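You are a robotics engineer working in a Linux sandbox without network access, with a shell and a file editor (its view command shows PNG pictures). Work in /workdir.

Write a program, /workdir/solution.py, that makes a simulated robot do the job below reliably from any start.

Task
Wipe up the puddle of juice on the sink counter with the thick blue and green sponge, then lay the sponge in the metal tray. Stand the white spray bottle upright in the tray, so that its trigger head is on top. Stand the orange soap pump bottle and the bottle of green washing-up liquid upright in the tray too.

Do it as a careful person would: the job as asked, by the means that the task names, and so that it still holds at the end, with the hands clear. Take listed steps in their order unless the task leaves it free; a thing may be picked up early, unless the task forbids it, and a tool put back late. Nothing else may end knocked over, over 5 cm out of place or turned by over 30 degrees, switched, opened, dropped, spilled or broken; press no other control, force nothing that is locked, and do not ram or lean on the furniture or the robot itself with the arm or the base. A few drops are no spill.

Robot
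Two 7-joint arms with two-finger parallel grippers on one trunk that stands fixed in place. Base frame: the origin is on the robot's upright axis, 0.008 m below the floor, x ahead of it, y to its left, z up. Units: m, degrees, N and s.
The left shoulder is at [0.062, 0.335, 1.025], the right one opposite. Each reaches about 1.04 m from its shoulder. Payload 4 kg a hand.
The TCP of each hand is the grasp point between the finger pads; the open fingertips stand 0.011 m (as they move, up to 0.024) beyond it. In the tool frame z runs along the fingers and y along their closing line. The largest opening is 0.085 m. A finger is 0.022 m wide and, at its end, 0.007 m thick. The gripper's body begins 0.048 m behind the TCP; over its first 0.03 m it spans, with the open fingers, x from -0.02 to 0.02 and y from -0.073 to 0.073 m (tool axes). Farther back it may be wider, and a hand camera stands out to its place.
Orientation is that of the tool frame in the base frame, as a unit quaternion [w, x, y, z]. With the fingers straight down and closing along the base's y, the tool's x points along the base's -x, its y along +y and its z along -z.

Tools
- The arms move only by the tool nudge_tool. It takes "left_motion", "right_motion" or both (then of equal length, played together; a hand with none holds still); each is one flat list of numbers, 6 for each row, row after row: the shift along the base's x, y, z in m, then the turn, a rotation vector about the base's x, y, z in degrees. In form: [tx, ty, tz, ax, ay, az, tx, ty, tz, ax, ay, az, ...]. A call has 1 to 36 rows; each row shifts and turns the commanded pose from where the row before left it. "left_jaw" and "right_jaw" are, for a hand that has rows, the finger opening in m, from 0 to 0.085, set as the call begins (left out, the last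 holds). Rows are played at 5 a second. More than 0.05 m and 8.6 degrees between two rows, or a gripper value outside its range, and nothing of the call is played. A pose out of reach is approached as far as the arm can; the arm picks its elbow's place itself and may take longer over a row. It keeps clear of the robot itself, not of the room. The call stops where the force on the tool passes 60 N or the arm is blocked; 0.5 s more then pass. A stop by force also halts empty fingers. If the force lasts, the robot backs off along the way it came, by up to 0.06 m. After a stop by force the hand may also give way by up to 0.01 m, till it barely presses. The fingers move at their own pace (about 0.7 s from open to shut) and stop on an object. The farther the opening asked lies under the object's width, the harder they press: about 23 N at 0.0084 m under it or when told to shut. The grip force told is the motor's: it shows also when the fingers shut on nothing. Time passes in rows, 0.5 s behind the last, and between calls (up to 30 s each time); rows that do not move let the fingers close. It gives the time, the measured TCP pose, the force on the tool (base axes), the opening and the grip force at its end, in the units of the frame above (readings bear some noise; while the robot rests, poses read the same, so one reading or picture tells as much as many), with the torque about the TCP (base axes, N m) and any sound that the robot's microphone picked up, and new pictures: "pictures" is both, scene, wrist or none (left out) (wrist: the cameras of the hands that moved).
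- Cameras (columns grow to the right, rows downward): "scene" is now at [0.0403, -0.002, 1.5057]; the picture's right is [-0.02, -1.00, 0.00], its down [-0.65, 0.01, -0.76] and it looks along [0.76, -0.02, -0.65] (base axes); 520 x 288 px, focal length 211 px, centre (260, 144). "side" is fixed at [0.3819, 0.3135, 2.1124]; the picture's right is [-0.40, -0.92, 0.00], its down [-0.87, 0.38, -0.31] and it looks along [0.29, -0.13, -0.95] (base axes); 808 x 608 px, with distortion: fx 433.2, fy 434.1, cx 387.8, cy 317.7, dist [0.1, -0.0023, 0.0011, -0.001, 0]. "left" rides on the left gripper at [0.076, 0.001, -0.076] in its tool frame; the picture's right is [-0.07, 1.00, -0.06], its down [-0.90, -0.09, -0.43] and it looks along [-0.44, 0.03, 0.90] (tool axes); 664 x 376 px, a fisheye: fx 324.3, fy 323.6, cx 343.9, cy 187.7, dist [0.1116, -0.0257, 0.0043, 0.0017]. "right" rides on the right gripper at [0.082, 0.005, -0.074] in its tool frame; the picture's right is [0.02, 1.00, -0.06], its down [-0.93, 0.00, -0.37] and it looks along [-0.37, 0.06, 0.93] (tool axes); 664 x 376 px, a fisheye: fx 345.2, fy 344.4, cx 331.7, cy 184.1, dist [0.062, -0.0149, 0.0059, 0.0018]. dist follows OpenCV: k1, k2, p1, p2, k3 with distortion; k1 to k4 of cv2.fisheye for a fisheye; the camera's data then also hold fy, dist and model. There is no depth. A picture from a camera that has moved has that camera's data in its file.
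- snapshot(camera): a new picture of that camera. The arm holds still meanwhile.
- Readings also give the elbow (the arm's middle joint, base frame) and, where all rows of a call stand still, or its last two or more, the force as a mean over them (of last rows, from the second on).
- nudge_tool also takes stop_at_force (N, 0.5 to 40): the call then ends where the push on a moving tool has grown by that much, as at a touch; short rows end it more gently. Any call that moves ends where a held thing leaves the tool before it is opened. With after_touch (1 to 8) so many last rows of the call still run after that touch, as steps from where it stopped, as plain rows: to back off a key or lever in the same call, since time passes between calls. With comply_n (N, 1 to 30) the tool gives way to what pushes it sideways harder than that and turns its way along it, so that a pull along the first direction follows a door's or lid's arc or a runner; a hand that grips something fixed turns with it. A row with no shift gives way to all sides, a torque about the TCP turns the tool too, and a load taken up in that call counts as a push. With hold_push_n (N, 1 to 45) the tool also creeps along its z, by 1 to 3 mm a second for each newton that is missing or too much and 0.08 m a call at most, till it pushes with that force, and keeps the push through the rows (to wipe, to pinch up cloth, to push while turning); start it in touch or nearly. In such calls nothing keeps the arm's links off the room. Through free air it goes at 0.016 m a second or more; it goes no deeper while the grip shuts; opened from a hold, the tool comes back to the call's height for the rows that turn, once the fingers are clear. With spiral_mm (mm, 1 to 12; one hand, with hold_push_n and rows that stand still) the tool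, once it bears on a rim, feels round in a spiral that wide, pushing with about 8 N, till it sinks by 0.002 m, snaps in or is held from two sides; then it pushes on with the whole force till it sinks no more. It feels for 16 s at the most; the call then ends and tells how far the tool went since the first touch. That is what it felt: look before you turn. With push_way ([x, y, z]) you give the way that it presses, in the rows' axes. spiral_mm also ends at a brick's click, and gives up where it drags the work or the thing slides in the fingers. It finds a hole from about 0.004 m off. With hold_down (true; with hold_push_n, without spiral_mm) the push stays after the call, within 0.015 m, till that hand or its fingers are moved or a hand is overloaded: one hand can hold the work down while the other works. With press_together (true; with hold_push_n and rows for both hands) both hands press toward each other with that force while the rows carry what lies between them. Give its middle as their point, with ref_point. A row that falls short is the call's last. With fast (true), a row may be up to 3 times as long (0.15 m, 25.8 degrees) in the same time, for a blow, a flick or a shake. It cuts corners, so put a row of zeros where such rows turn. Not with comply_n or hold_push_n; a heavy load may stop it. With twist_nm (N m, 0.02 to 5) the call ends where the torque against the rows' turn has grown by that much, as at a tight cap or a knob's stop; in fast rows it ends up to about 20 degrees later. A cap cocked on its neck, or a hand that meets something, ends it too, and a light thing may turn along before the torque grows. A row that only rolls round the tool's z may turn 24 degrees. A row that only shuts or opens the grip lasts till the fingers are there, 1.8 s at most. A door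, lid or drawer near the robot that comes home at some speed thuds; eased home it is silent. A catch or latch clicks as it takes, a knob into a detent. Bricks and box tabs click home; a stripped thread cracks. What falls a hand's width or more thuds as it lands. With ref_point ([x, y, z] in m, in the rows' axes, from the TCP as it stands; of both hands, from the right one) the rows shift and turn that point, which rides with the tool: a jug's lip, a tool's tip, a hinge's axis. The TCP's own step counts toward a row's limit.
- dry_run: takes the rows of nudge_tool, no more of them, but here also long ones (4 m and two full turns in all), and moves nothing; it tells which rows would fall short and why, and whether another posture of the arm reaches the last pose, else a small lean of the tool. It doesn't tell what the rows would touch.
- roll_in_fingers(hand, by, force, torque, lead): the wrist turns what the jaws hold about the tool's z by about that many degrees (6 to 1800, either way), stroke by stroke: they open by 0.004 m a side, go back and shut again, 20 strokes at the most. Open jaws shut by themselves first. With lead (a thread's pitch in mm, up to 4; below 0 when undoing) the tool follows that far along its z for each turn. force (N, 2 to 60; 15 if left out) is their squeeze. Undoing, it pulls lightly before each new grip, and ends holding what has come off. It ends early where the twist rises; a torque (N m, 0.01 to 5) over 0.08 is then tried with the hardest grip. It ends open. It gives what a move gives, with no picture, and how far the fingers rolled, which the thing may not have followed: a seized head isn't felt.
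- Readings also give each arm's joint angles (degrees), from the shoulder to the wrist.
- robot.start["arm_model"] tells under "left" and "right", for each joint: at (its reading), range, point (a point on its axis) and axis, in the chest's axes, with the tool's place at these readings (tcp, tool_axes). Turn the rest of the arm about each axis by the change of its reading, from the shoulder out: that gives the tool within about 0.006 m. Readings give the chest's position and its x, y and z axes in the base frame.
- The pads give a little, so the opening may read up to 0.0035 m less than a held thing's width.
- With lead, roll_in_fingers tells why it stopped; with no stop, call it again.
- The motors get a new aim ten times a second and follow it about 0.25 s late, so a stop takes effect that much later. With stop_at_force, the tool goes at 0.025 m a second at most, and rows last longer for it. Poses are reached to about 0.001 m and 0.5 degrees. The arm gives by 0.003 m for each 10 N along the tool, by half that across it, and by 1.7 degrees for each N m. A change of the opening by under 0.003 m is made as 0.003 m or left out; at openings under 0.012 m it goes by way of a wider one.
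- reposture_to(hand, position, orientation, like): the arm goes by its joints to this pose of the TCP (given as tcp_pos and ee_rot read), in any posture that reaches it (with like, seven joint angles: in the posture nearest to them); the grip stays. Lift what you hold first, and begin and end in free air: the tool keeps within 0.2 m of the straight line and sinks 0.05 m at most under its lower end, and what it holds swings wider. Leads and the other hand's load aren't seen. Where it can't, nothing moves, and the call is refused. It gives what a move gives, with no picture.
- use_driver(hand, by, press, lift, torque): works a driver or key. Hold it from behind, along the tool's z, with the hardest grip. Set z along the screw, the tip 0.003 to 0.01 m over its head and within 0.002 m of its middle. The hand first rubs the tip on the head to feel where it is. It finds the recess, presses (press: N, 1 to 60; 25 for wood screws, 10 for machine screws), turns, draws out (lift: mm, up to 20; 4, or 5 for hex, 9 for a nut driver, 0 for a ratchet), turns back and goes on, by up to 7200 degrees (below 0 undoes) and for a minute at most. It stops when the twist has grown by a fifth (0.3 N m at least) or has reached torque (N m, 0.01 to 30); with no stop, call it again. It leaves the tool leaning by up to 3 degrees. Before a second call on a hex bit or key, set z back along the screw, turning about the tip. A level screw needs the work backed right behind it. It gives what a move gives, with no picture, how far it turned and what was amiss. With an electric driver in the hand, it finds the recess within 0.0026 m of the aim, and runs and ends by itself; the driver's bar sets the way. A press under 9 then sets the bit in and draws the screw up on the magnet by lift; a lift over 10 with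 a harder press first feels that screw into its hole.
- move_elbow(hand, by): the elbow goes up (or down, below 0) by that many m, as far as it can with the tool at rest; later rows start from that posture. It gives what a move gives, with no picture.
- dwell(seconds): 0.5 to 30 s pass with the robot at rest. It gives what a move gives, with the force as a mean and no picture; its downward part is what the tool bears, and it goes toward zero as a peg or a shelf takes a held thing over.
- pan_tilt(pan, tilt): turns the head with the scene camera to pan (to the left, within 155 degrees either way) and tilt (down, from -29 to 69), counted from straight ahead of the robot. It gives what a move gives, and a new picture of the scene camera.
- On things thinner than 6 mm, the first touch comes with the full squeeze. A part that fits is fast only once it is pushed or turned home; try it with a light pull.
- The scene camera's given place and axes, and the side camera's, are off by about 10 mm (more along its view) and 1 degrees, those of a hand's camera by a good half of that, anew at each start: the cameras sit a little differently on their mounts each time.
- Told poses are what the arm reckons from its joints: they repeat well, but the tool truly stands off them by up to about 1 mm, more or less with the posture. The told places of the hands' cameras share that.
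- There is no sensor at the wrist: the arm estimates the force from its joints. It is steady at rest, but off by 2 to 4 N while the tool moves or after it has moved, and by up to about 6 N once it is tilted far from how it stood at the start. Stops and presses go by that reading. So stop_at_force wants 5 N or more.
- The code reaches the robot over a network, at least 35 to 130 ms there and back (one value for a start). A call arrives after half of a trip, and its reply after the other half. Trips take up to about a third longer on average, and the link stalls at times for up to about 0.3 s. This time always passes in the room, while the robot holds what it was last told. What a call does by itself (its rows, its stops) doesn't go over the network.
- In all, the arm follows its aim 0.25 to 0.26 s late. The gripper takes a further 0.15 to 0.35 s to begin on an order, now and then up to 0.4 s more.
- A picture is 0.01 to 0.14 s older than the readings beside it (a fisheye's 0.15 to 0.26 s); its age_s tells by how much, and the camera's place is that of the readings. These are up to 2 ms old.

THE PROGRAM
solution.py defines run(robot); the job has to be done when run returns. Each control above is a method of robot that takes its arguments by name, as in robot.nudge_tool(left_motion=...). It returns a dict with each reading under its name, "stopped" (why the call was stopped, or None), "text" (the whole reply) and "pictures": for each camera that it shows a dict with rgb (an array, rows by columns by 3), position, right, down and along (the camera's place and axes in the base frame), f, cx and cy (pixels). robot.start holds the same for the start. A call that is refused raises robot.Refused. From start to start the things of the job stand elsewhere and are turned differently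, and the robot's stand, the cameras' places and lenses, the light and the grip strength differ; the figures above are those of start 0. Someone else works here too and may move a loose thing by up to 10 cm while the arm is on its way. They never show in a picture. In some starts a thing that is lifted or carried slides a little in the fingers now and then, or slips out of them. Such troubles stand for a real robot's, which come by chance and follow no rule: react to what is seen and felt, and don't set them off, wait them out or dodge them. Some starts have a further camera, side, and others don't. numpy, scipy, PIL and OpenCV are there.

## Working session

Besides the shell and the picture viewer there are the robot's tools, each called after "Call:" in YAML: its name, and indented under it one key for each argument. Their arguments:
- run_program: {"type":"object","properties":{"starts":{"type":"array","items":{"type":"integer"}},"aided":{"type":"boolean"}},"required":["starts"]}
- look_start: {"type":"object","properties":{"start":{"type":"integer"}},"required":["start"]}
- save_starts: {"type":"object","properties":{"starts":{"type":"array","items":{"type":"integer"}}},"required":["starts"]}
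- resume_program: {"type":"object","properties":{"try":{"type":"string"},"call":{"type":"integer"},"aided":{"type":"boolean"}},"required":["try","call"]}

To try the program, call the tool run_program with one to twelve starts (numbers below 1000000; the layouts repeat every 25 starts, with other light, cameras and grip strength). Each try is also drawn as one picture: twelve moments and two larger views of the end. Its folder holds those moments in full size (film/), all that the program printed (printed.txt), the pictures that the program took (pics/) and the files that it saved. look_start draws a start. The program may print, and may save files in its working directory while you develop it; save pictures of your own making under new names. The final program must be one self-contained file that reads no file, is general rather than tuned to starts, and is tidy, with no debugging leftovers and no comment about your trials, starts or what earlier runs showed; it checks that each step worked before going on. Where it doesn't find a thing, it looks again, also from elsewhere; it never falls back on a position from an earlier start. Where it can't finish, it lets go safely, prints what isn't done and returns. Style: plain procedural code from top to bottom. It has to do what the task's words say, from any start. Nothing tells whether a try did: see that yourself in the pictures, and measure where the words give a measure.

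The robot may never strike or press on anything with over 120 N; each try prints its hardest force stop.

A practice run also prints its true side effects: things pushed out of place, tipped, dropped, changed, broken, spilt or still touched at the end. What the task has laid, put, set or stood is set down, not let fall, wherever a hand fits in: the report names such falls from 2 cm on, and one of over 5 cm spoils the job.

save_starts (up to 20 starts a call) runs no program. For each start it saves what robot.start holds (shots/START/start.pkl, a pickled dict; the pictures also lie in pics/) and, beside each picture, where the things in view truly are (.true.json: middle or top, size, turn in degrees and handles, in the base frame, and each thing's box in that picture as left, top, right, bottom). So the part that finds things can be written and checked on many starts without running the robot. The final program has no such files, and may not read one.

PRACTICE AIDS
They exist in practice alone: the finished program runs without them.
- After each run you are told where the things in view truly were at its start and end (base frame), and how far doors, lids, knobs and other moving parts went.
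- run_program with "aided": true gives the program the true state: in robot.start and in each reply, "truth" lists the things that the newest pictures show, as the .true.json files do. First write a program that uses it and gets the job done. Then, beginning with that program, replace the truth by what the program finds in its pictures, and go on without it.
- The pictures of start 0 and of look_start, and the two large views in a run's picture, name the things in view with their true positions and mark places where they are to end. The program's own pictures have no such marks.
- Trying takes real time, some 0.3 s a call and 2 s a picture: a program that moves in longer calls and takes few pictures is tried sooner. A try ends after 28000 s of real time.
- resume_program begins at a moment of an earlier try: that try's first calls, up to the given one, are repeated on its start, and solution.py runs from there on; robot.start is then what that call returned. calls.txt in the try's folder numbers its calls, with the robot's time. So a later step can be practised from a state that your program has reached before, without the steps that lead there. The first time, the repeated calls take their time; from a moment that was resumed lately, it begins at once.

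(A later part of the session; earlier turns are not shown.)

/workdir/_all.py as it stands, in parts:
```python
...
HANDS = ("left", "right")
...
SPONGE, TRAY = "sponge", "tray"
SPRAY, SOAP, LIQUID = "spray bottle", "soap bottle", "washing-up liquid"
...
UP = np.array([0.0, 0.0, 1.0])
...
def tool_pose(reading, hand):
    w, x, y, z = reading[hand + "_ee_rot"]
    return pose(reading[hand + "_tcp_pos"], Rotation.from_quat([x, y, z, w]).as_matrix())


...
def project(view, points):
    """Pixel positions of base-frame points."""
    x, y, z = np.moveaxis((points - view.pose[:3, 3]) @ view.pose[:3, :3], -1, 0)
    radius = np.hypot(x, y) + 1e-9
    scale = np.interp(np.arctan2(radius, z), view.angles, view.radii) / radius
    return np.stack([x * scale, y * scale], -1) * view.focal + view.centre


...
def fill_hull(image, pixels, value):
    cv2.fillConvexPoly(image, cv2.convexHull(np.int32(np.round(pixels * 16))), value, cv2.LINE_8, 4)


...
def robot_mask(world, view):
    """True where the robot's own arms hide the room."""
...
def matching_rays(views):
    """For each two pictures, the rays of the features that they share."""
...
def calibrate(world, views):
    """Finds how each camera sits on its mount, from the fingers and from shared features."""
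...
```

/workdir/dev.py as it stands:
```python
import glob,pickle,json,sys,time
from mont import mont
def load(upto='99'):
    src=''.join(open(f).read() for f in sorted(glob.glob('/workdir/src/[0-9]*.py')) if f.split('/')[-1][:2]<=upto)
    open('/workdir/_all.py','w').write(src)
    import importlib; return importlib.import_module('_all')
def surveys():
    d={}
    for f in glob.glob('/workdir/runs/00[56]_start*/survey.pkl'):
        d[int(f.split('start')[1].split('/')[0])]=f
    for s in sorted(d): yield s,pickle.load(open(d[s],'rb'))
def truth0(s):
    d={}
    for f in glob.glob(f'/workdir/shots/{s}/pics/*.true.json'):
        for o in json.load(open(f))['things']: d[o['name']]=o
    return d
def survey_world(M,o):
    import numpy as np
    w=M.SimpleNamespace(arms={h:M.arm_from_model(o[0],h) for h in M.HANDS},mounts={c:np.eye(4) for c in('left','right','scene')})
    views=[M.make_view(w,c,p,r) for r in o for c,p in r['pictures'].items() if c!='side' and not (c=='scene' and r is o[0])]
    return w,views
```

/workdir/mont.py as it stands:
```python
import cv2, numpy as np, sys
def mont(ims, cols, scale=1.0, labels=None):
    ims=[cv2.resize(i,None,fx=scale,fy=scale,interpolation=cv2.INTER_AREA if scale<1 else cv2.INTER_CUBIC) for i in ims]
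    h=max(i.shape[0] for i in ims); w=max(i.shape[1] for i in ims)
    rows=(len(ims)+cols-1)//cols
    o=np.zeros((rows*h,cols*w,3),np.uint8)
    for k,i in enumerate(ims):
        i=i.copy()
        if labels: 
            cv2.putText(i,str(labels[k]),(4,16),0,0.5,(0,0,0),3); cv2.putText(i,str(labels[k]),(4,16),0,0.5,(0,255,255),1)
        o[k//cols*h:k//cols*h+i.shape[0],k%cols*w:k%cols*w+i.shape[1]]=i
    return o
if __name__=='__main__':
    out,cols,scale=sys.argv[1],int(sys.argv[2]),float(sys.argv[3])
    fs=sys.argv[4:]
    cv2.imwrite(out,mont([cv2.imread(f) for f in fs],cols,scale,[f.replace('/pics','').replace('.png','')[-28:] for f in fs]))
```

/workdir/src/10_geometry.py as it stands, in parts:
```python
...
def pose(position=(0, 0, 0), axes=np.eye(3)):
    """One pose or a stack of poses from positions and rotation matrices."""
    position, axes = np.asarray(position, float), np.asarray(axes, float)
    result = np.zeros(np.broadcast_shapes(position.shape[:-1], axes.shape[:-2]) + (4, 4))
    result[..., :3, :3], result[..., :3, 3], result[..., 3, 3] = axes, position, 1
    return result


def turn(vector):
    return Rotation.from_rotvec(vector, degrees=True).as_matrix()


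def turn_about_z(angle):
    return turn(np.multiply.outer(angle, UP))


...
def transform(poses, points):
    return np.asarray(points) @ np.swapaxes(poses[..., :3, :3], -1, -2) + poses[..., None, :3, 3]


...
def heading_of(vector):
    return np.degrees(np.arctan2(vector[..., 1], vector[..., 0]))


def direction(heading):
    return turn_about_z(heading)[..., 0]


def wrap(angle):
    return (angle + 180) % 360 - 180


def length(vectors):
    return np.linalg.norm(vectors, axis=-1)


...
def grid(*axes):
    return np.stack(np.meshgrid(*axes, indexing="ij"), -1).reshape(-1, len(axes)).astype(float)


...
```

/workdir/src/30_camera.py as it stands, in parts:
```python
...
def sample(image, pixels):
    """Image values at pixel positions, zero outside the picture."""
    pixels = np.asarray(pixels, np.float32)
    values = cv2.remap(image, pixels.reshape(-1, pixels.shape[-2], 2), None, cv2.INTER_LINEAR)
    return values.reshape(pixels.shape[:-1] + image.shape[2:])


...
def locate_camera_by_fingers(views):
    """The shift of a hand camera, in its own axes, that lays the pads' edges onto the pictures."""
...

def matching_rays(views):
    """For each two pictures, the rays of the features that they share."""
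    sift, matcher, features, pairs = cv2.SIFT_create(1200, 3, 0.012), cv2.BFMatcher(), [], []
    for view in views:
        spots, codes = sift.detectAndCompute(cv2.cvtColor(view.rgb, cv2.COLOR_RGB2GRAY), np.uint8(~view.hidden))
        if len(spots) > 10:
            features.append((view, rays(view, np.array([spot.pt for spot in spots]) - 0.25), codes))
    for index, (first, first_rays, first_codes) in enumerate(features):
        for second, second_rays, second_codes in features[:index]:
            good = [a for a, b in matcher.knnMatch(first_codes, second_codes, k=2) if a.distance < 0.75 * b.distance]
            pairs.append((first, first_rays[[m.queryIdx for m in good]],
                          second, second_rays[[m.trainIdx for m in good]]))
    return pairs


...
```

View /workdir/v/a.png

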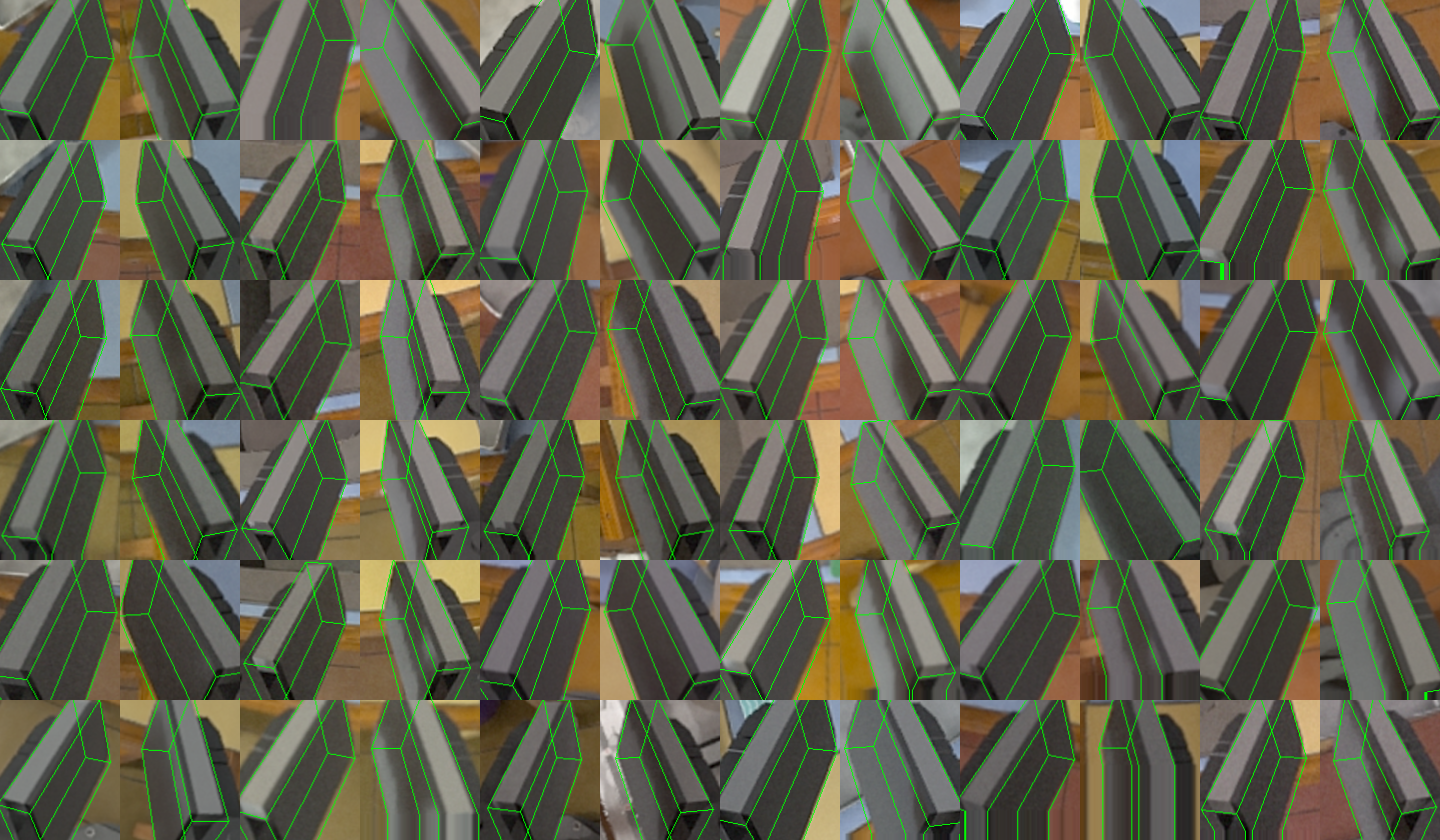

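```bash
cd /workdir && cat > t3.py <<'E'
from dev import *; M=load(); from _all import *
np.set_printoptions(precision=1,suppress=True,linewidth=200)
for s,o in surveys():
    if s not in(0,9): continue
    w,views=survey_world(M,o); calibrate(w,views)
    for i,v in enumerate(views): v.i=i
    for first, first_rays, second, second_rays in matching_rays(views):
        a,b=first.pose,second.pose
        planes = np.cross(b[:3, 3] - a[:3, 3], first_rays @ a[:3, :3].T)
        m=(planes * (second_rays @ b[:3, :3].T)).sum(1) / (length(planes) + 0.01)*1000
        k=abs(m)<30
        print(s,first.i,first.camera,second.i,second.camera,len(m),k.sum(),np.percentile(m[k],[15,50,85]) if k.any() else '')
E
python3 t3.py
```

```text
0 1 left 0 right 75 58 [-0.2  2.4  5.6]
0 2 scene 0 right 35 24 [-10.   -3.1   5.3]
0 2 scene 1 left 18 9 [-3.   0.6 15.9]
0 3 right 0 right 16 6 [-3.4  1.5  3.3]
0 3 right 1 left 43 12 [-4.2  5.4 10.4]
0 3 right 2 scene 37 11 [-0.5  2.8  8.9]
0 4 left 0 right 33 8 [-8.6  2.1  9.5]
0 4 left 1 left 49 13 [-4.5 -0.4  1.8]
0 4 left 2 scene 45 11 [-16.1  -4.5  -1.8]
0 4 left 3 right 37 4 [-0.3  8.4 16.6]
0 5 right 0 right 31 7 [-3.4 -0.1  5. ]
0 5 right 1 left 38 2 [-8.   7.3 22.5]
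0 5 right 2 scene 46 15 [-9.7 -6.3 -1. ]
0 5 right 3 right 75 54 [-3.   0.2  3.9]
0 5 right 4 left 39 14 [-2.   0.9  7.9]
0 6 left 0 right 44 17 [-3.3  0.5 13.2]
0 6 left 1 left 38 10 [-1.6  2.1  8.7]
0 6 left 2 scene 48 14 [-7.8 -3.1  0.6]
0 6 left 3 right 39 10 [-2.1  3.8 13.6]
0 6 left 4 left 125 78 [-4.8 -0.8  2.9]
0 6 left 5 right 86 42 [-2.5  1.1  7. ]
9 1 left 0 right 33 10 [-19.2   1.5   6.5]
9 2 scene 0 right 23 13 [-1.8 -0.1  2.5]
9 2 scene 1 left 10 3 [-14.   -0.8   1.8]
9 3 right 0 right 27 9 [-2.9 -0.7  1.4]
9 3 right 1 left 18 0 
9 3 right 2 scene 27 10 [-18.9  -3.6   2. ]
9 4 left 0 right 19 2 [7.  8.1 9.3]
9 4 left 1 left 33 13 [-4.1 -0.4  6.1]
9 4 left 2 scene 33 18 [-2.5  0.4  7.5]
9 4 left 3 right 26 5 [-17.2   0.1  14.8]
9 5 right 0 right 24 7 [-4.6  1.6  2.5]
9 5 right 1 left 19 1 [-16.6 -16.6 -16.6]
9 5 right 2 scene 48 13 [-4.  1.  3.]
9 5 right 3 right 68 46 [-7.5  0.3  3.8]
9 5 right 4 left 24 11 [-15.    0.2   4.1]
9 6 left 0 right 26 8 [-10.3  -8.1  -5.5]
9 6 left 1 left 24 4 [-4.3 11.9 23.4]
9 6 left 2 scene 37 13 [-6.6 -0.1  4.7]
9 6 left 3 right 27 9 [-14.3  -0.5   1.1]
9 6 left 4 left 81 53 [-3.6 -1.3  1.2]
9 6 left 5 right 23 15 [-2.   0.4  4.5]
```

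```bash
cd /workdir && cat > src/15_shapes.py <<'E'

# ---------------------------------------------------------------- shapes of the things
# A shape is a list of convex parts (colour, corner points). Its origin is the middle of its
# foot, z points to its top and x lies along its broad side.

def ovals(*rings):
    """Points of a solid with oval sections, each given as height, half width and half depth."""
    around = direction(np.arange(0, 360, 22.5))
    return np.concatenate([around * (wide, deep, 0) + UP * height for height, wide, deep in rings])


def cylinder(low, high, radius):
    return ovals((low, radius, radius), (high, radius, radius))


def slab(half_depth, *outline):
    return np.array([(x, y, z) for x, z in outline for y in (-half_depth, half_depth)])


def block(half_length, half_width, low, high, rounding):
    around = direction(np.arange(15, 360, 30))
    outline = np.sign(around) * (half_length - rounding, half_width - rounding, 0) + around * rounding
    return np.r_[outline + UP * low, outline + UP * high]


def liquid_shape(level):
    return [("green", ovals((0.002, 0.04, 0.023), (0.01, 0.042, 0.0248), (level, 0.042, 0.0248))),
            ("clear", ovals((level, 0.044, 0.0265), (0.12, 0.044, 0.0265), (0.135, 0.04, 0.024),
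                            (0.176, 0.0135, 0.0135))),
            ("cap", cylinder(0.176, 0.203, 0.015))]


SHAPES = {
    SPONGE: [("foam", block(0.045, 0.03, 0, 0.023, 0.005)),
             ("green", block(0.045, 0.03, 0.024, 0.032, 0.005))],
    SPRAY: [("label", ovals((0, 0.048, 0.026), (0.008, 0.0515, 0.029), (0.1, 0.052, 0.029))),
            ("white", ovals((0.1, 0.052, 0.029), (0.115, 0.049, 0.028), (0.13, 0.042, 0.025),
                            (0.183, 0.0138, 0.0138))),
            ("white", cylinder(0.183, 0.208, 0.0135)),
            ("teal", cylinder(0.208, 0.227, 0.016)),
            ("teal", cylinder(0.227, 0.24, 0.0105)),
            ("teal", slab(0.0075, (0.031, 0.244), (0.039, 0.246), (0.045, 0.222), (0.038, 0.222))),
            ("teal", slab(0.0075, (0.045, 0.222), (0.038, 0.222), (0.036, 0.203), (0.042, 0.203))),
            ("teal", slab(0.008, (0.045, 0.252), (0.058, 0.252), (0.058, 0.268), (0.045, 0.268))),
            ("white", slab(0.012, (0.045, 0.248), (0.045, 0.27), (-0.022, 0.268), (-0.032, 0.258),
                           (-0.02, 0.238), (0.015, 0.24))),
            ("white", slab(0.012, (-0.032, 0.258), (-0.04, 0.233), (-0.035, 0.227), (-0.02, 0.238)))],
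    SOAP: [("orange", ovals((0, 0.026, 0.017), (0.008, 0.0305, 0.0205), (0.058, 0.033, 0.0225),
                            (0.102, 0.0245, 0.018), (0.12, 0.013, 0.013))),
           ("orange", cylinder(0.12, 0.138, 0.013)),
           ("clear", cylinder(0.138, 0.162, 0.004)),
           ("orange", cylinder(0.162, 0.172, 0.012)),
           ("orange", slab(0.0035, (0, 0.164), (0.038, 0.164), (0.038, 0.171), (0, 0.171)) @ turn_about_z(127))],
    LIQUID: liquid_shape(0.09),
}

E
cat >> dev.py <<'E'
def true_poses(M,things):
    import numpy as np
    d={o['name']:o for o in things} if isinstance(things,list) else things; out={}
    for n,k in(('spray bottle',M.SPRAY),('hand soap bottle',M.SOAP),('washing-up liquid bottle',M.LIQUID),('baking tray',M.TRAY)):
        if n in d:
            o=d[n]; yaw=o['yaw']+(180 if k==M.SPRAY else 0)
            if k==M.SPRAY and 'spray bottle trigger' in d and o['tilt']<30:
                t=np.array(d['spray bottle trigger']['centre'])-o['centre']
                if abs(M.wrap(M.heading_of(t)-yaw))>90: yaw+=180
            p=np.array(o['centre'])-[0,0,o['size'][2]/2]
            if k==M.SPRAY: p=p-0.003*M.direction(yaw)
            out[k]=M.pose(p,M.turn_about_z(yaw))
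    if 'sponge' in d:
        o=d['sponge']; c=np.array(o['corners'])[:,:2]; a,b=c[1]-c[0]+c[2]-c[3],c[2]-c[1]+c[3]-c[0]
        e=a if np.linalg.norm(a)>np.linalg.norm(b) else b
        out[M.SPONGE]=M.pose(np.array(o['centre'])-[0,0,0.0165],M.turn_about_z(M.heading_of(e)))
    return out
E
cat > t4.py <<'E'
from dev import *; M=load(); from _all import *
cal=pickle.load(open('cal.pkl','rb'))
col={'orange':(0,80,255),'green':(0,200,0),'sgreen':(0,90,0),'foam':(255,0,0),'teal':(200,200,0),'white':(255,0,255),'cap':(150,100,200),'tray':(0,0,0),'all':(190,190,190)}
pan=[]
for s,o in surveys():
    w,views=survey_world(M,o); P=true_poses(M,truth0(s))
    if s not in(0,1,2,5,9,13,14,16,18): continue
    for v in views[2:5]:
        v.pose=v.told@cal[s][v.camera]; hid=robot_mask(w,v)
        L=np.log(cv2.GaussianBlur(np.float32(v.rgb),(0,0),0.8)+8); uv=np.stack([L[...,0]-L[...,1],L[...,2]-L[...,1]],-1)
        im=np.full((230,300,3),255,np.uint8)
        for k in range(-2,3): cv2.line(im,(150+k*50,0),(150+k*50,300),(225,225,225)); cv2.line(im,(0,80+k*50),(300,80+k*50),(225,225,225))
        def plot(m,c):
            q=uv[m&~hid]; x=np.clip(150+q[:,0]*100,0,299).astype(int); y=np.clip(80-q[:,1]*100,0,229).astype(int); im[y,x]=col[c]
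        plot(np.random.rand(*hid.shape)<0.03,'all')
        m=np.zeros(hid.shape,np.uint8); fill_hull(m,project(v,transform(P[TRAY],block(.14,.1,0,0.004,.01))),1); plot(m>0,'tray')
        for n in SHAPES:
            lab=np.zeros(hid.shape,np.uint8); names=list(col)+['label','clear']
            for c,pts in sorted(SHAPES[n],key=lambda cp:-length(transform(P[n],cp[1]).mean(0)-v.pose[:3,3])):
                fill_hull(lab,project(v,transform(P[n],pts)),1+names.index('sgreen' if (n,c)==(SPONGE,'green') else c))
            for i,c in enumerate(col): plot(ndimage.binary_erosion(lab==i+1,iterations=2),c)
        cv2.putText(im,f'{s}{v.camera}',(2,12),0,0.4,(0,0,0)); pan.append(im)
cv2.imwrite('v/a.png',mont(pan,6))
E
python3 t4.py
```

```text
(no output)
```

View /workdir/v/a.png

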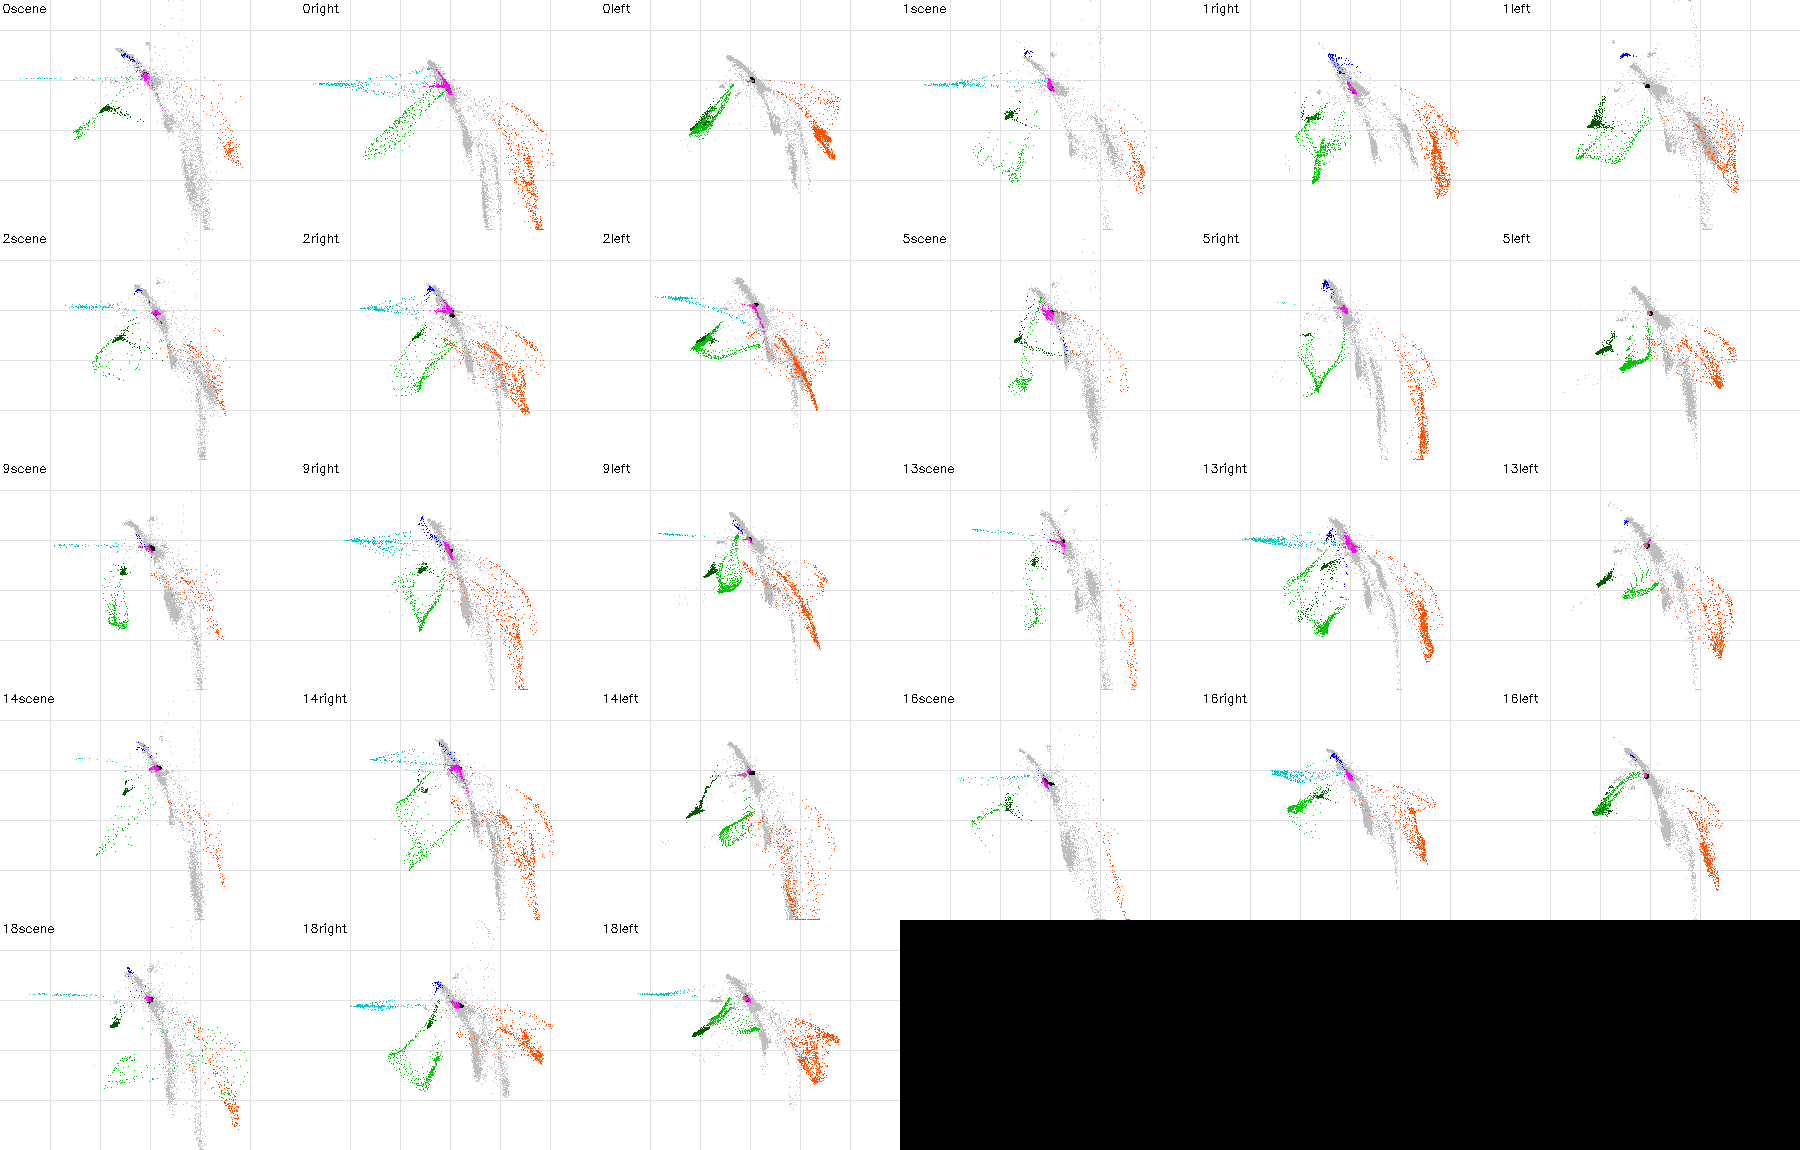

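```bash
cd /workdir && python3 - <<'E'
s=open('src/30_camera.py').read()
s=s[:s.index('def matching_rays')]+'''def ramp(values, zero, one):
    return np.clip((values - zero) / (one - zero), 0, 1)


def chroma(view):
    """The logarithms of red over green and of blue over green."""
    logs = np.log(cv2.GaussianBlur(np.float32(view.rgb), (0, 0), 0.7) + 8)
    return logs[..., ::2] - logs[..., 1:2]


def colour_cast(views):
    """The chroma that grey things have in these pictures."""
    values = np.concatenate([chroma(view)[(view.rgb.min(2) > 70) & (view.rgb.max(2) < 250)] for view in views])
    cast = np.zeros(2, np.float32)
    for reach in (0.16, 0.12, 0.08, 0.08):
        near = length(values - cast) < reach
        if near.any():
            cast = np.median(values[near], 0)
    return cast


def classify(world, view):
    """Gives the view its map, from 0 to 1, of each colour."""
    red, blue = np.moveaxis(chroma(view) - world.casts[view.camera], -1, 0)
    view.hidden = robot_mask(world, view) | (view.rgb.max(2) < 8)
    bright = cv2.GaussianBlur(np.float32(view.rgb.max(2)), (0, 0), 0.7)
    slope = blue / np.maximum(-red, 0.01)
    grey = ramp(np.hypot(red, blue), 0.2, 0.08)
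    white = grey * ramp(bright, 60, 190)
    teal = ramp(-red, 0.15, 0.45) * ramp(abs(slope), 0.45, 0.25)
    view.colours = {
        "grey": grey, "white": white, "teal": teal,
        "label": np.maximum(white, ramp(-red, 0.03, 0.12) * ramp(slope, 0.45, 0.25)),
        "orange": ramp(red, 0.28, 0.55) * ramp(bright, 60, 130),
        "green": ramp(-red - 0.38 * blue, 0.1, 0.3) * ramp(-blue, 0.02, 0.16) * ramp(-slope, 0.2, 0.4),
        "blue": ramp(blue - red, 0.1, 0.28) * ramp(slope, 0.3, 0.5) * ramp(-red, 0, 0.06),
        "yellow": ramp(-blue, 0.12, 0.3) * ramp(red, 0, 0.06) * ramp(red, 0.38, 0.3)}
    view.colours["foam"] = 0.6 * view.colours["blue"]
    view.colours["cap"] = 0.35 + 0.2 * grey
    view.colours["clear"] = np.full_like(grey, 0.5)
    return view


def align_on_tiles(world, views):
    """Finds the counter's height, and the cameras' small turns, at which all pictures show
    the same pattern of tiles."""
    area = grid(np.arange(-0.1, 1.3, 0.006), np.arange(-1.1, 1.1, 0.006))
    layers = []
    for view in views:
        yellow, blue = view.colours["yellow"], view.colours["blue"]
        layers.append(np.dstack([yellow - blue, yellow + blue]) * ~view.hidden[..., None])

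    def disagreement(images, poses, points):
        seen = np.array([sample(image, project(SimpleNamespace(**dict(vars(view), pose=place)), points))
                         for view, image, place in zip(views, images, poses)])
        sign, weight = seen[..., 0] / (seen[..., 1] + 0.01), ramp(seen[..., 1], 0.5, 0.7)
        mean = (sign * weight).sum(0) / (weight.sum(0) + 1e-6)
        return (sign - mean) * weight, mean, weight

    def mounts(values):
        result = {"scene": pose(0.008 * values[6:9], turn(0.7 * values[9:12]))}
        for hand, spin in zip(HANDS, (values[:3], values[3:6])):
            view = next(view for view in views if view.camera == hand)
            fingers = (np.linalg.inv(view.told) @ tool_pose(view.reading, hand))[:3, 3]
            result[hand] = pose(fingers, turn(0.4 * spin)) @ pose(-fingers) @ world.mounts[hand]
        return result

    def at_height(points, height):
        return np.c_[points, np.full(len(points), height)]

    def misses(values):
        trial = mounts(values)
        poses = [view.told @ trial[view.camera] for view in views]
        return disagreement(images, poses, at_height(borders, height + 0.03 * values[12]))[0].ravel()

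    images = [cv2.GaussianBlur(layer, (0, 0), view.focal[0] / 90) for view, layer in zip(views, layers)]
    poses = [view.pose for view in views]
    height = min(np.arange(0.78, 1.06, 0.01),
                 key=lambda z: np.sum(disagreement(images, poses, at_height(area[::5], z))[0] ** 2))
    _, mean, weight = disagreement(images, poses, at_height(area, height))
    borders = area[(abs(mean) < 0.85) & (weight.sum(0) > 1.9)]
    values = np.zeros(13)
    for spread in (0.6, 0.4, 0.3, 0.2, 0.2, 0.2, 0.2):
        errors = misses(values)
        slopes = np.array([(misses(values + step) - misses(values - step)) / 0.4 for step in 0.2 * np.eye(13)])
        weighted = slopes / (1 + (errors / spread) ** 2)
        values -= np.linalg.solve(weighted @ slopes.T + 0.5 * np.eye(13), weighted @ errors + 0.5 * values)
    world.mounts, world.height = mounts(values), height + 0.03 * values[12]
    return values


def calibrate(world, views):
    """Finds each camera's colour cast and its seat on its mount, and the counter's height."""
    for camera in world.mounts:
        own = [view for view in views if view.camera == camera]
        world.casts[camera] = colour_cast(own)
        if camera in HANDS:
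            world.mounts[camera] = pose(locate_camera_by_fingers(own))
    for view in views:
        view.pose = view.told @ world.mounts[view.camera]
        classify(world, view)
    values = align_on_tiles(world, views)
    for view in views:
        view.pose = view.told @ world.mounts[view.camera]
    return values

'''
s=s.replace('''    pixels = np.asarray(pixels, np.float32)
    values = cv2.remap(image, pixels.reshape(-1, pixels.shape[-2], 2), None, cv2.INTER_LINEAR)
    return values.reshape(pixels.shape[:-1] + image.shape[2:])
''','''    flat = np.float32(pixels).reshape(-1, 2)
    rows = np.pad(flat, ((0, -len(flat) % 512), (0, 0))).reshape(-1, 512, 2)
    values = cv2.remap(image, rows, None, cv2.INTER_LINEAR).reshape((-1,) + image.shape[2:])
    return values[:len(flat)].reshape(pixels.shape[:-1] + image.shape[2:])
''')
open('src/30_camera.py','w').write(s)
d=open('dev.py').read().replace("mounts={c:","casts={},things={},shapes=dict(M.SHAPES),mounts={c:")
open('dev.py','w').write(d)
E
cat > t2.py <<'E'
from dev import *; M=load(); from _all import *
np.set_printoptions(precision=1,suppress=True,linewidth=200)
ims=[];tops=[];cal={}
for s,o in surveys():
    w,views=survey_world(M,o); t=time.time()
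    v=calibrate(w,views); cal[s]=(w.mounts,w.casts,w.height)
    z0=truth0(s)['baking tray']['foot_top_z'][0]
    print(s,round((w.height-z0)*1000,1),v,[c*100 for c in w.casts.values()],round(time.time()-t,1))
    if s in(0,1,5,9,16,18):
        g=grid(np.arange(1.25,0.1,-0.003),np.arange(1,-1,-0.003),[w.height]); acc=0;W=0
        for vw in views[2:]:
            px=project(vw,g); k=sample(np.float32(~vw.hidden),px)[:,None]; acc=acc+k*sample(vw.rgb,px); W=W+k
        ims.append((acc/(W+1e-6)).reshape(384,-1,3)[...,::-1].astype(np.uint8))
pickle.dump(cal,open('cal.pkl','wb'))
cv2.imwrite('v/a.png',mont(ims,3,0.9))
E
python3 t2.py | sed 's/array(//g; s/, dtype=float32)//g'
```

```text
0 0.1 [-2.9  1.  -2.3 -0.7 -0.5 -0.9  0.4  0.9 -1.5  0.3  1.5 -0.5  0.3] [[ 4.8, -0.9], [-2.8, -6.6], [-4.3,  6.2]] 1.6
1 -1.0 [-1.5  0.2 -1.  -0.5  0.8 -0.4 -0.  -0.7  0.8  0.9 -1.  -0.5  0. ] [[-2.3, -6.2], [ 3.1, -5.4], [ 0.8, -3.3]] 1.3
2 0.1 [-0.5 -0.6  1.  -0.2 -0.1 -0.1  0.6 -0.7  0.6  0.9  0.5 -0.5  0.2] [[5.6, 4.4], [0.2, 0.3], [5.6, 0.6]] 1.4
3 -1.3 [-0.3  1.3  0.6 -0.4 -0.8  0.6 -0.3 -0.3  1.8  0.5 -1.2 -0.3  0.2] [[ 3.6, -6.8], [-3.6, -8. ], [4.1, 3.2]] 1.5
4 -4.2 [-1.   1.2 -1.4  0.7 -0.1 -1.6  0.   0.8 -1.8  0.  -0.9  0.7 -0.2] [[4.1, 3.3], [ 2.5, -3.8], [-1.8,  4.2]] 1.4
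5 -1.0 [-0.8 -2.  -1.2  0.1  0.3 -1.3  1.1 -1.  -0.3  0.5  1.6 -0.6  0. ] [[ 2.9, -4.3], [-6.2,  1.4], [ 1.2, -2.4]] 1.4
6 -2.5 [ 1.  -2.2 -2.   0.7  0.3 -1.3  0.9  0.1  3.2  1.5  0.3 -0.8 -0.1] [[5.6, 1.1], [  2. , -10.4], [2.5, 5.9]] 1.3
7 -1.9 [-1.1 -0.5 -0.6 -0.  -0.3 -1.1  0.5  0.4 -1.4 -1.7 -0.6 -2.  -0.3] [[ 5.7, -3.9], [ 6.4, -0.8], [9.6, 4.1]] 1.4
8 2.9 [ 0.2  1.7 -0.2 -2.1  0.1 -2.7  1.  -0.7  1.1  1.1 -1.5 -1.3  0.3] [[4.2, 3.5], [ 8.6, -3. ], [ 0.7, -1.7]] 1.3
9 -0.6 [-0.  -0.6  0.9  1.2  0.2 -0.7 -0.6  0.1  1.3 -1.3 -0.8  0.3 -0. ] [[1.6, 0.2], [-1.1, -8.2], [-0. , -6.3]] 1.4
10 -1.9 [-0.6 -1.4 -0.5  0.1  0.6 -0.5  0.   0.4  1.5  0.7  0.3 -0.3 -0.2] [[ 5.1, -2.3], [ 3.2, -7.4], [1.8, 1.7]] 1.3
11 -1.4 [-1.2 -1.4 -0.8  0.8 -0.2 -0.4  0.6 -0.7  0.1  0.9 -0.4  0.2 -0.2] [[ 0.2, -0.5], [-7. , -5.9], [-0. ,  2.2]] 1.4
13 -1.1 [ 0.3 -0.1 -1.2 -0.2  0.6 -0.1  0.7 -0.3 -0.4 -0.7  0.3  0.7 -0.1] [[-0.4, -6.2], [ 1., -5.], [12.3, -0.1]] 1.3
14 -1.1 [-0.4 -0.1  1.2  0.2  0.4 -1.5 -0.3 -0.  -1.5 -1.2 -0.6  0.  -0.3] [[ 1.1, -3.4], [7.9, 3.3], [6.2, 3.3]] 1.4
15 -0.2 [-2.5  0.1 -0.4 -1.2 -0.9  0.2  0.6  1.   0.5 -0.1  0.6 -0.6  0.2] [[ 0.7, -5.6], [7.2, 1.7], [-3.6, -2. ]] 1.3
16 -0.1 [-0.8  0.8  0.2  0.3 -0.  -1.8  0.4  0.4  0.   0.1  0.5  0.3 -0.1] [[-2.6, -7.1], [-0.9, -4. ], [ -5.6, -10.2]] 1.4
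18 -1.2 [ 0.   0.6  0.7 -0.2 -0.7  0.  -0.5  1.3  0.3  0.4 -1.7 -0.2 -0. ] [[-2.8,  1.5], [ 6. , -3.7], [-0.3,  1.2]] 1.4
19 -2.5 [-1.9  0.5 -0.2  1.9  1.5 -1.  -0.7  2.1 -1.3  0.2 -0.5  0.5 -0.3] [[6.9, 2.5], [ 5.1, -0.7], [15.2,  3.4]] 1.5
```

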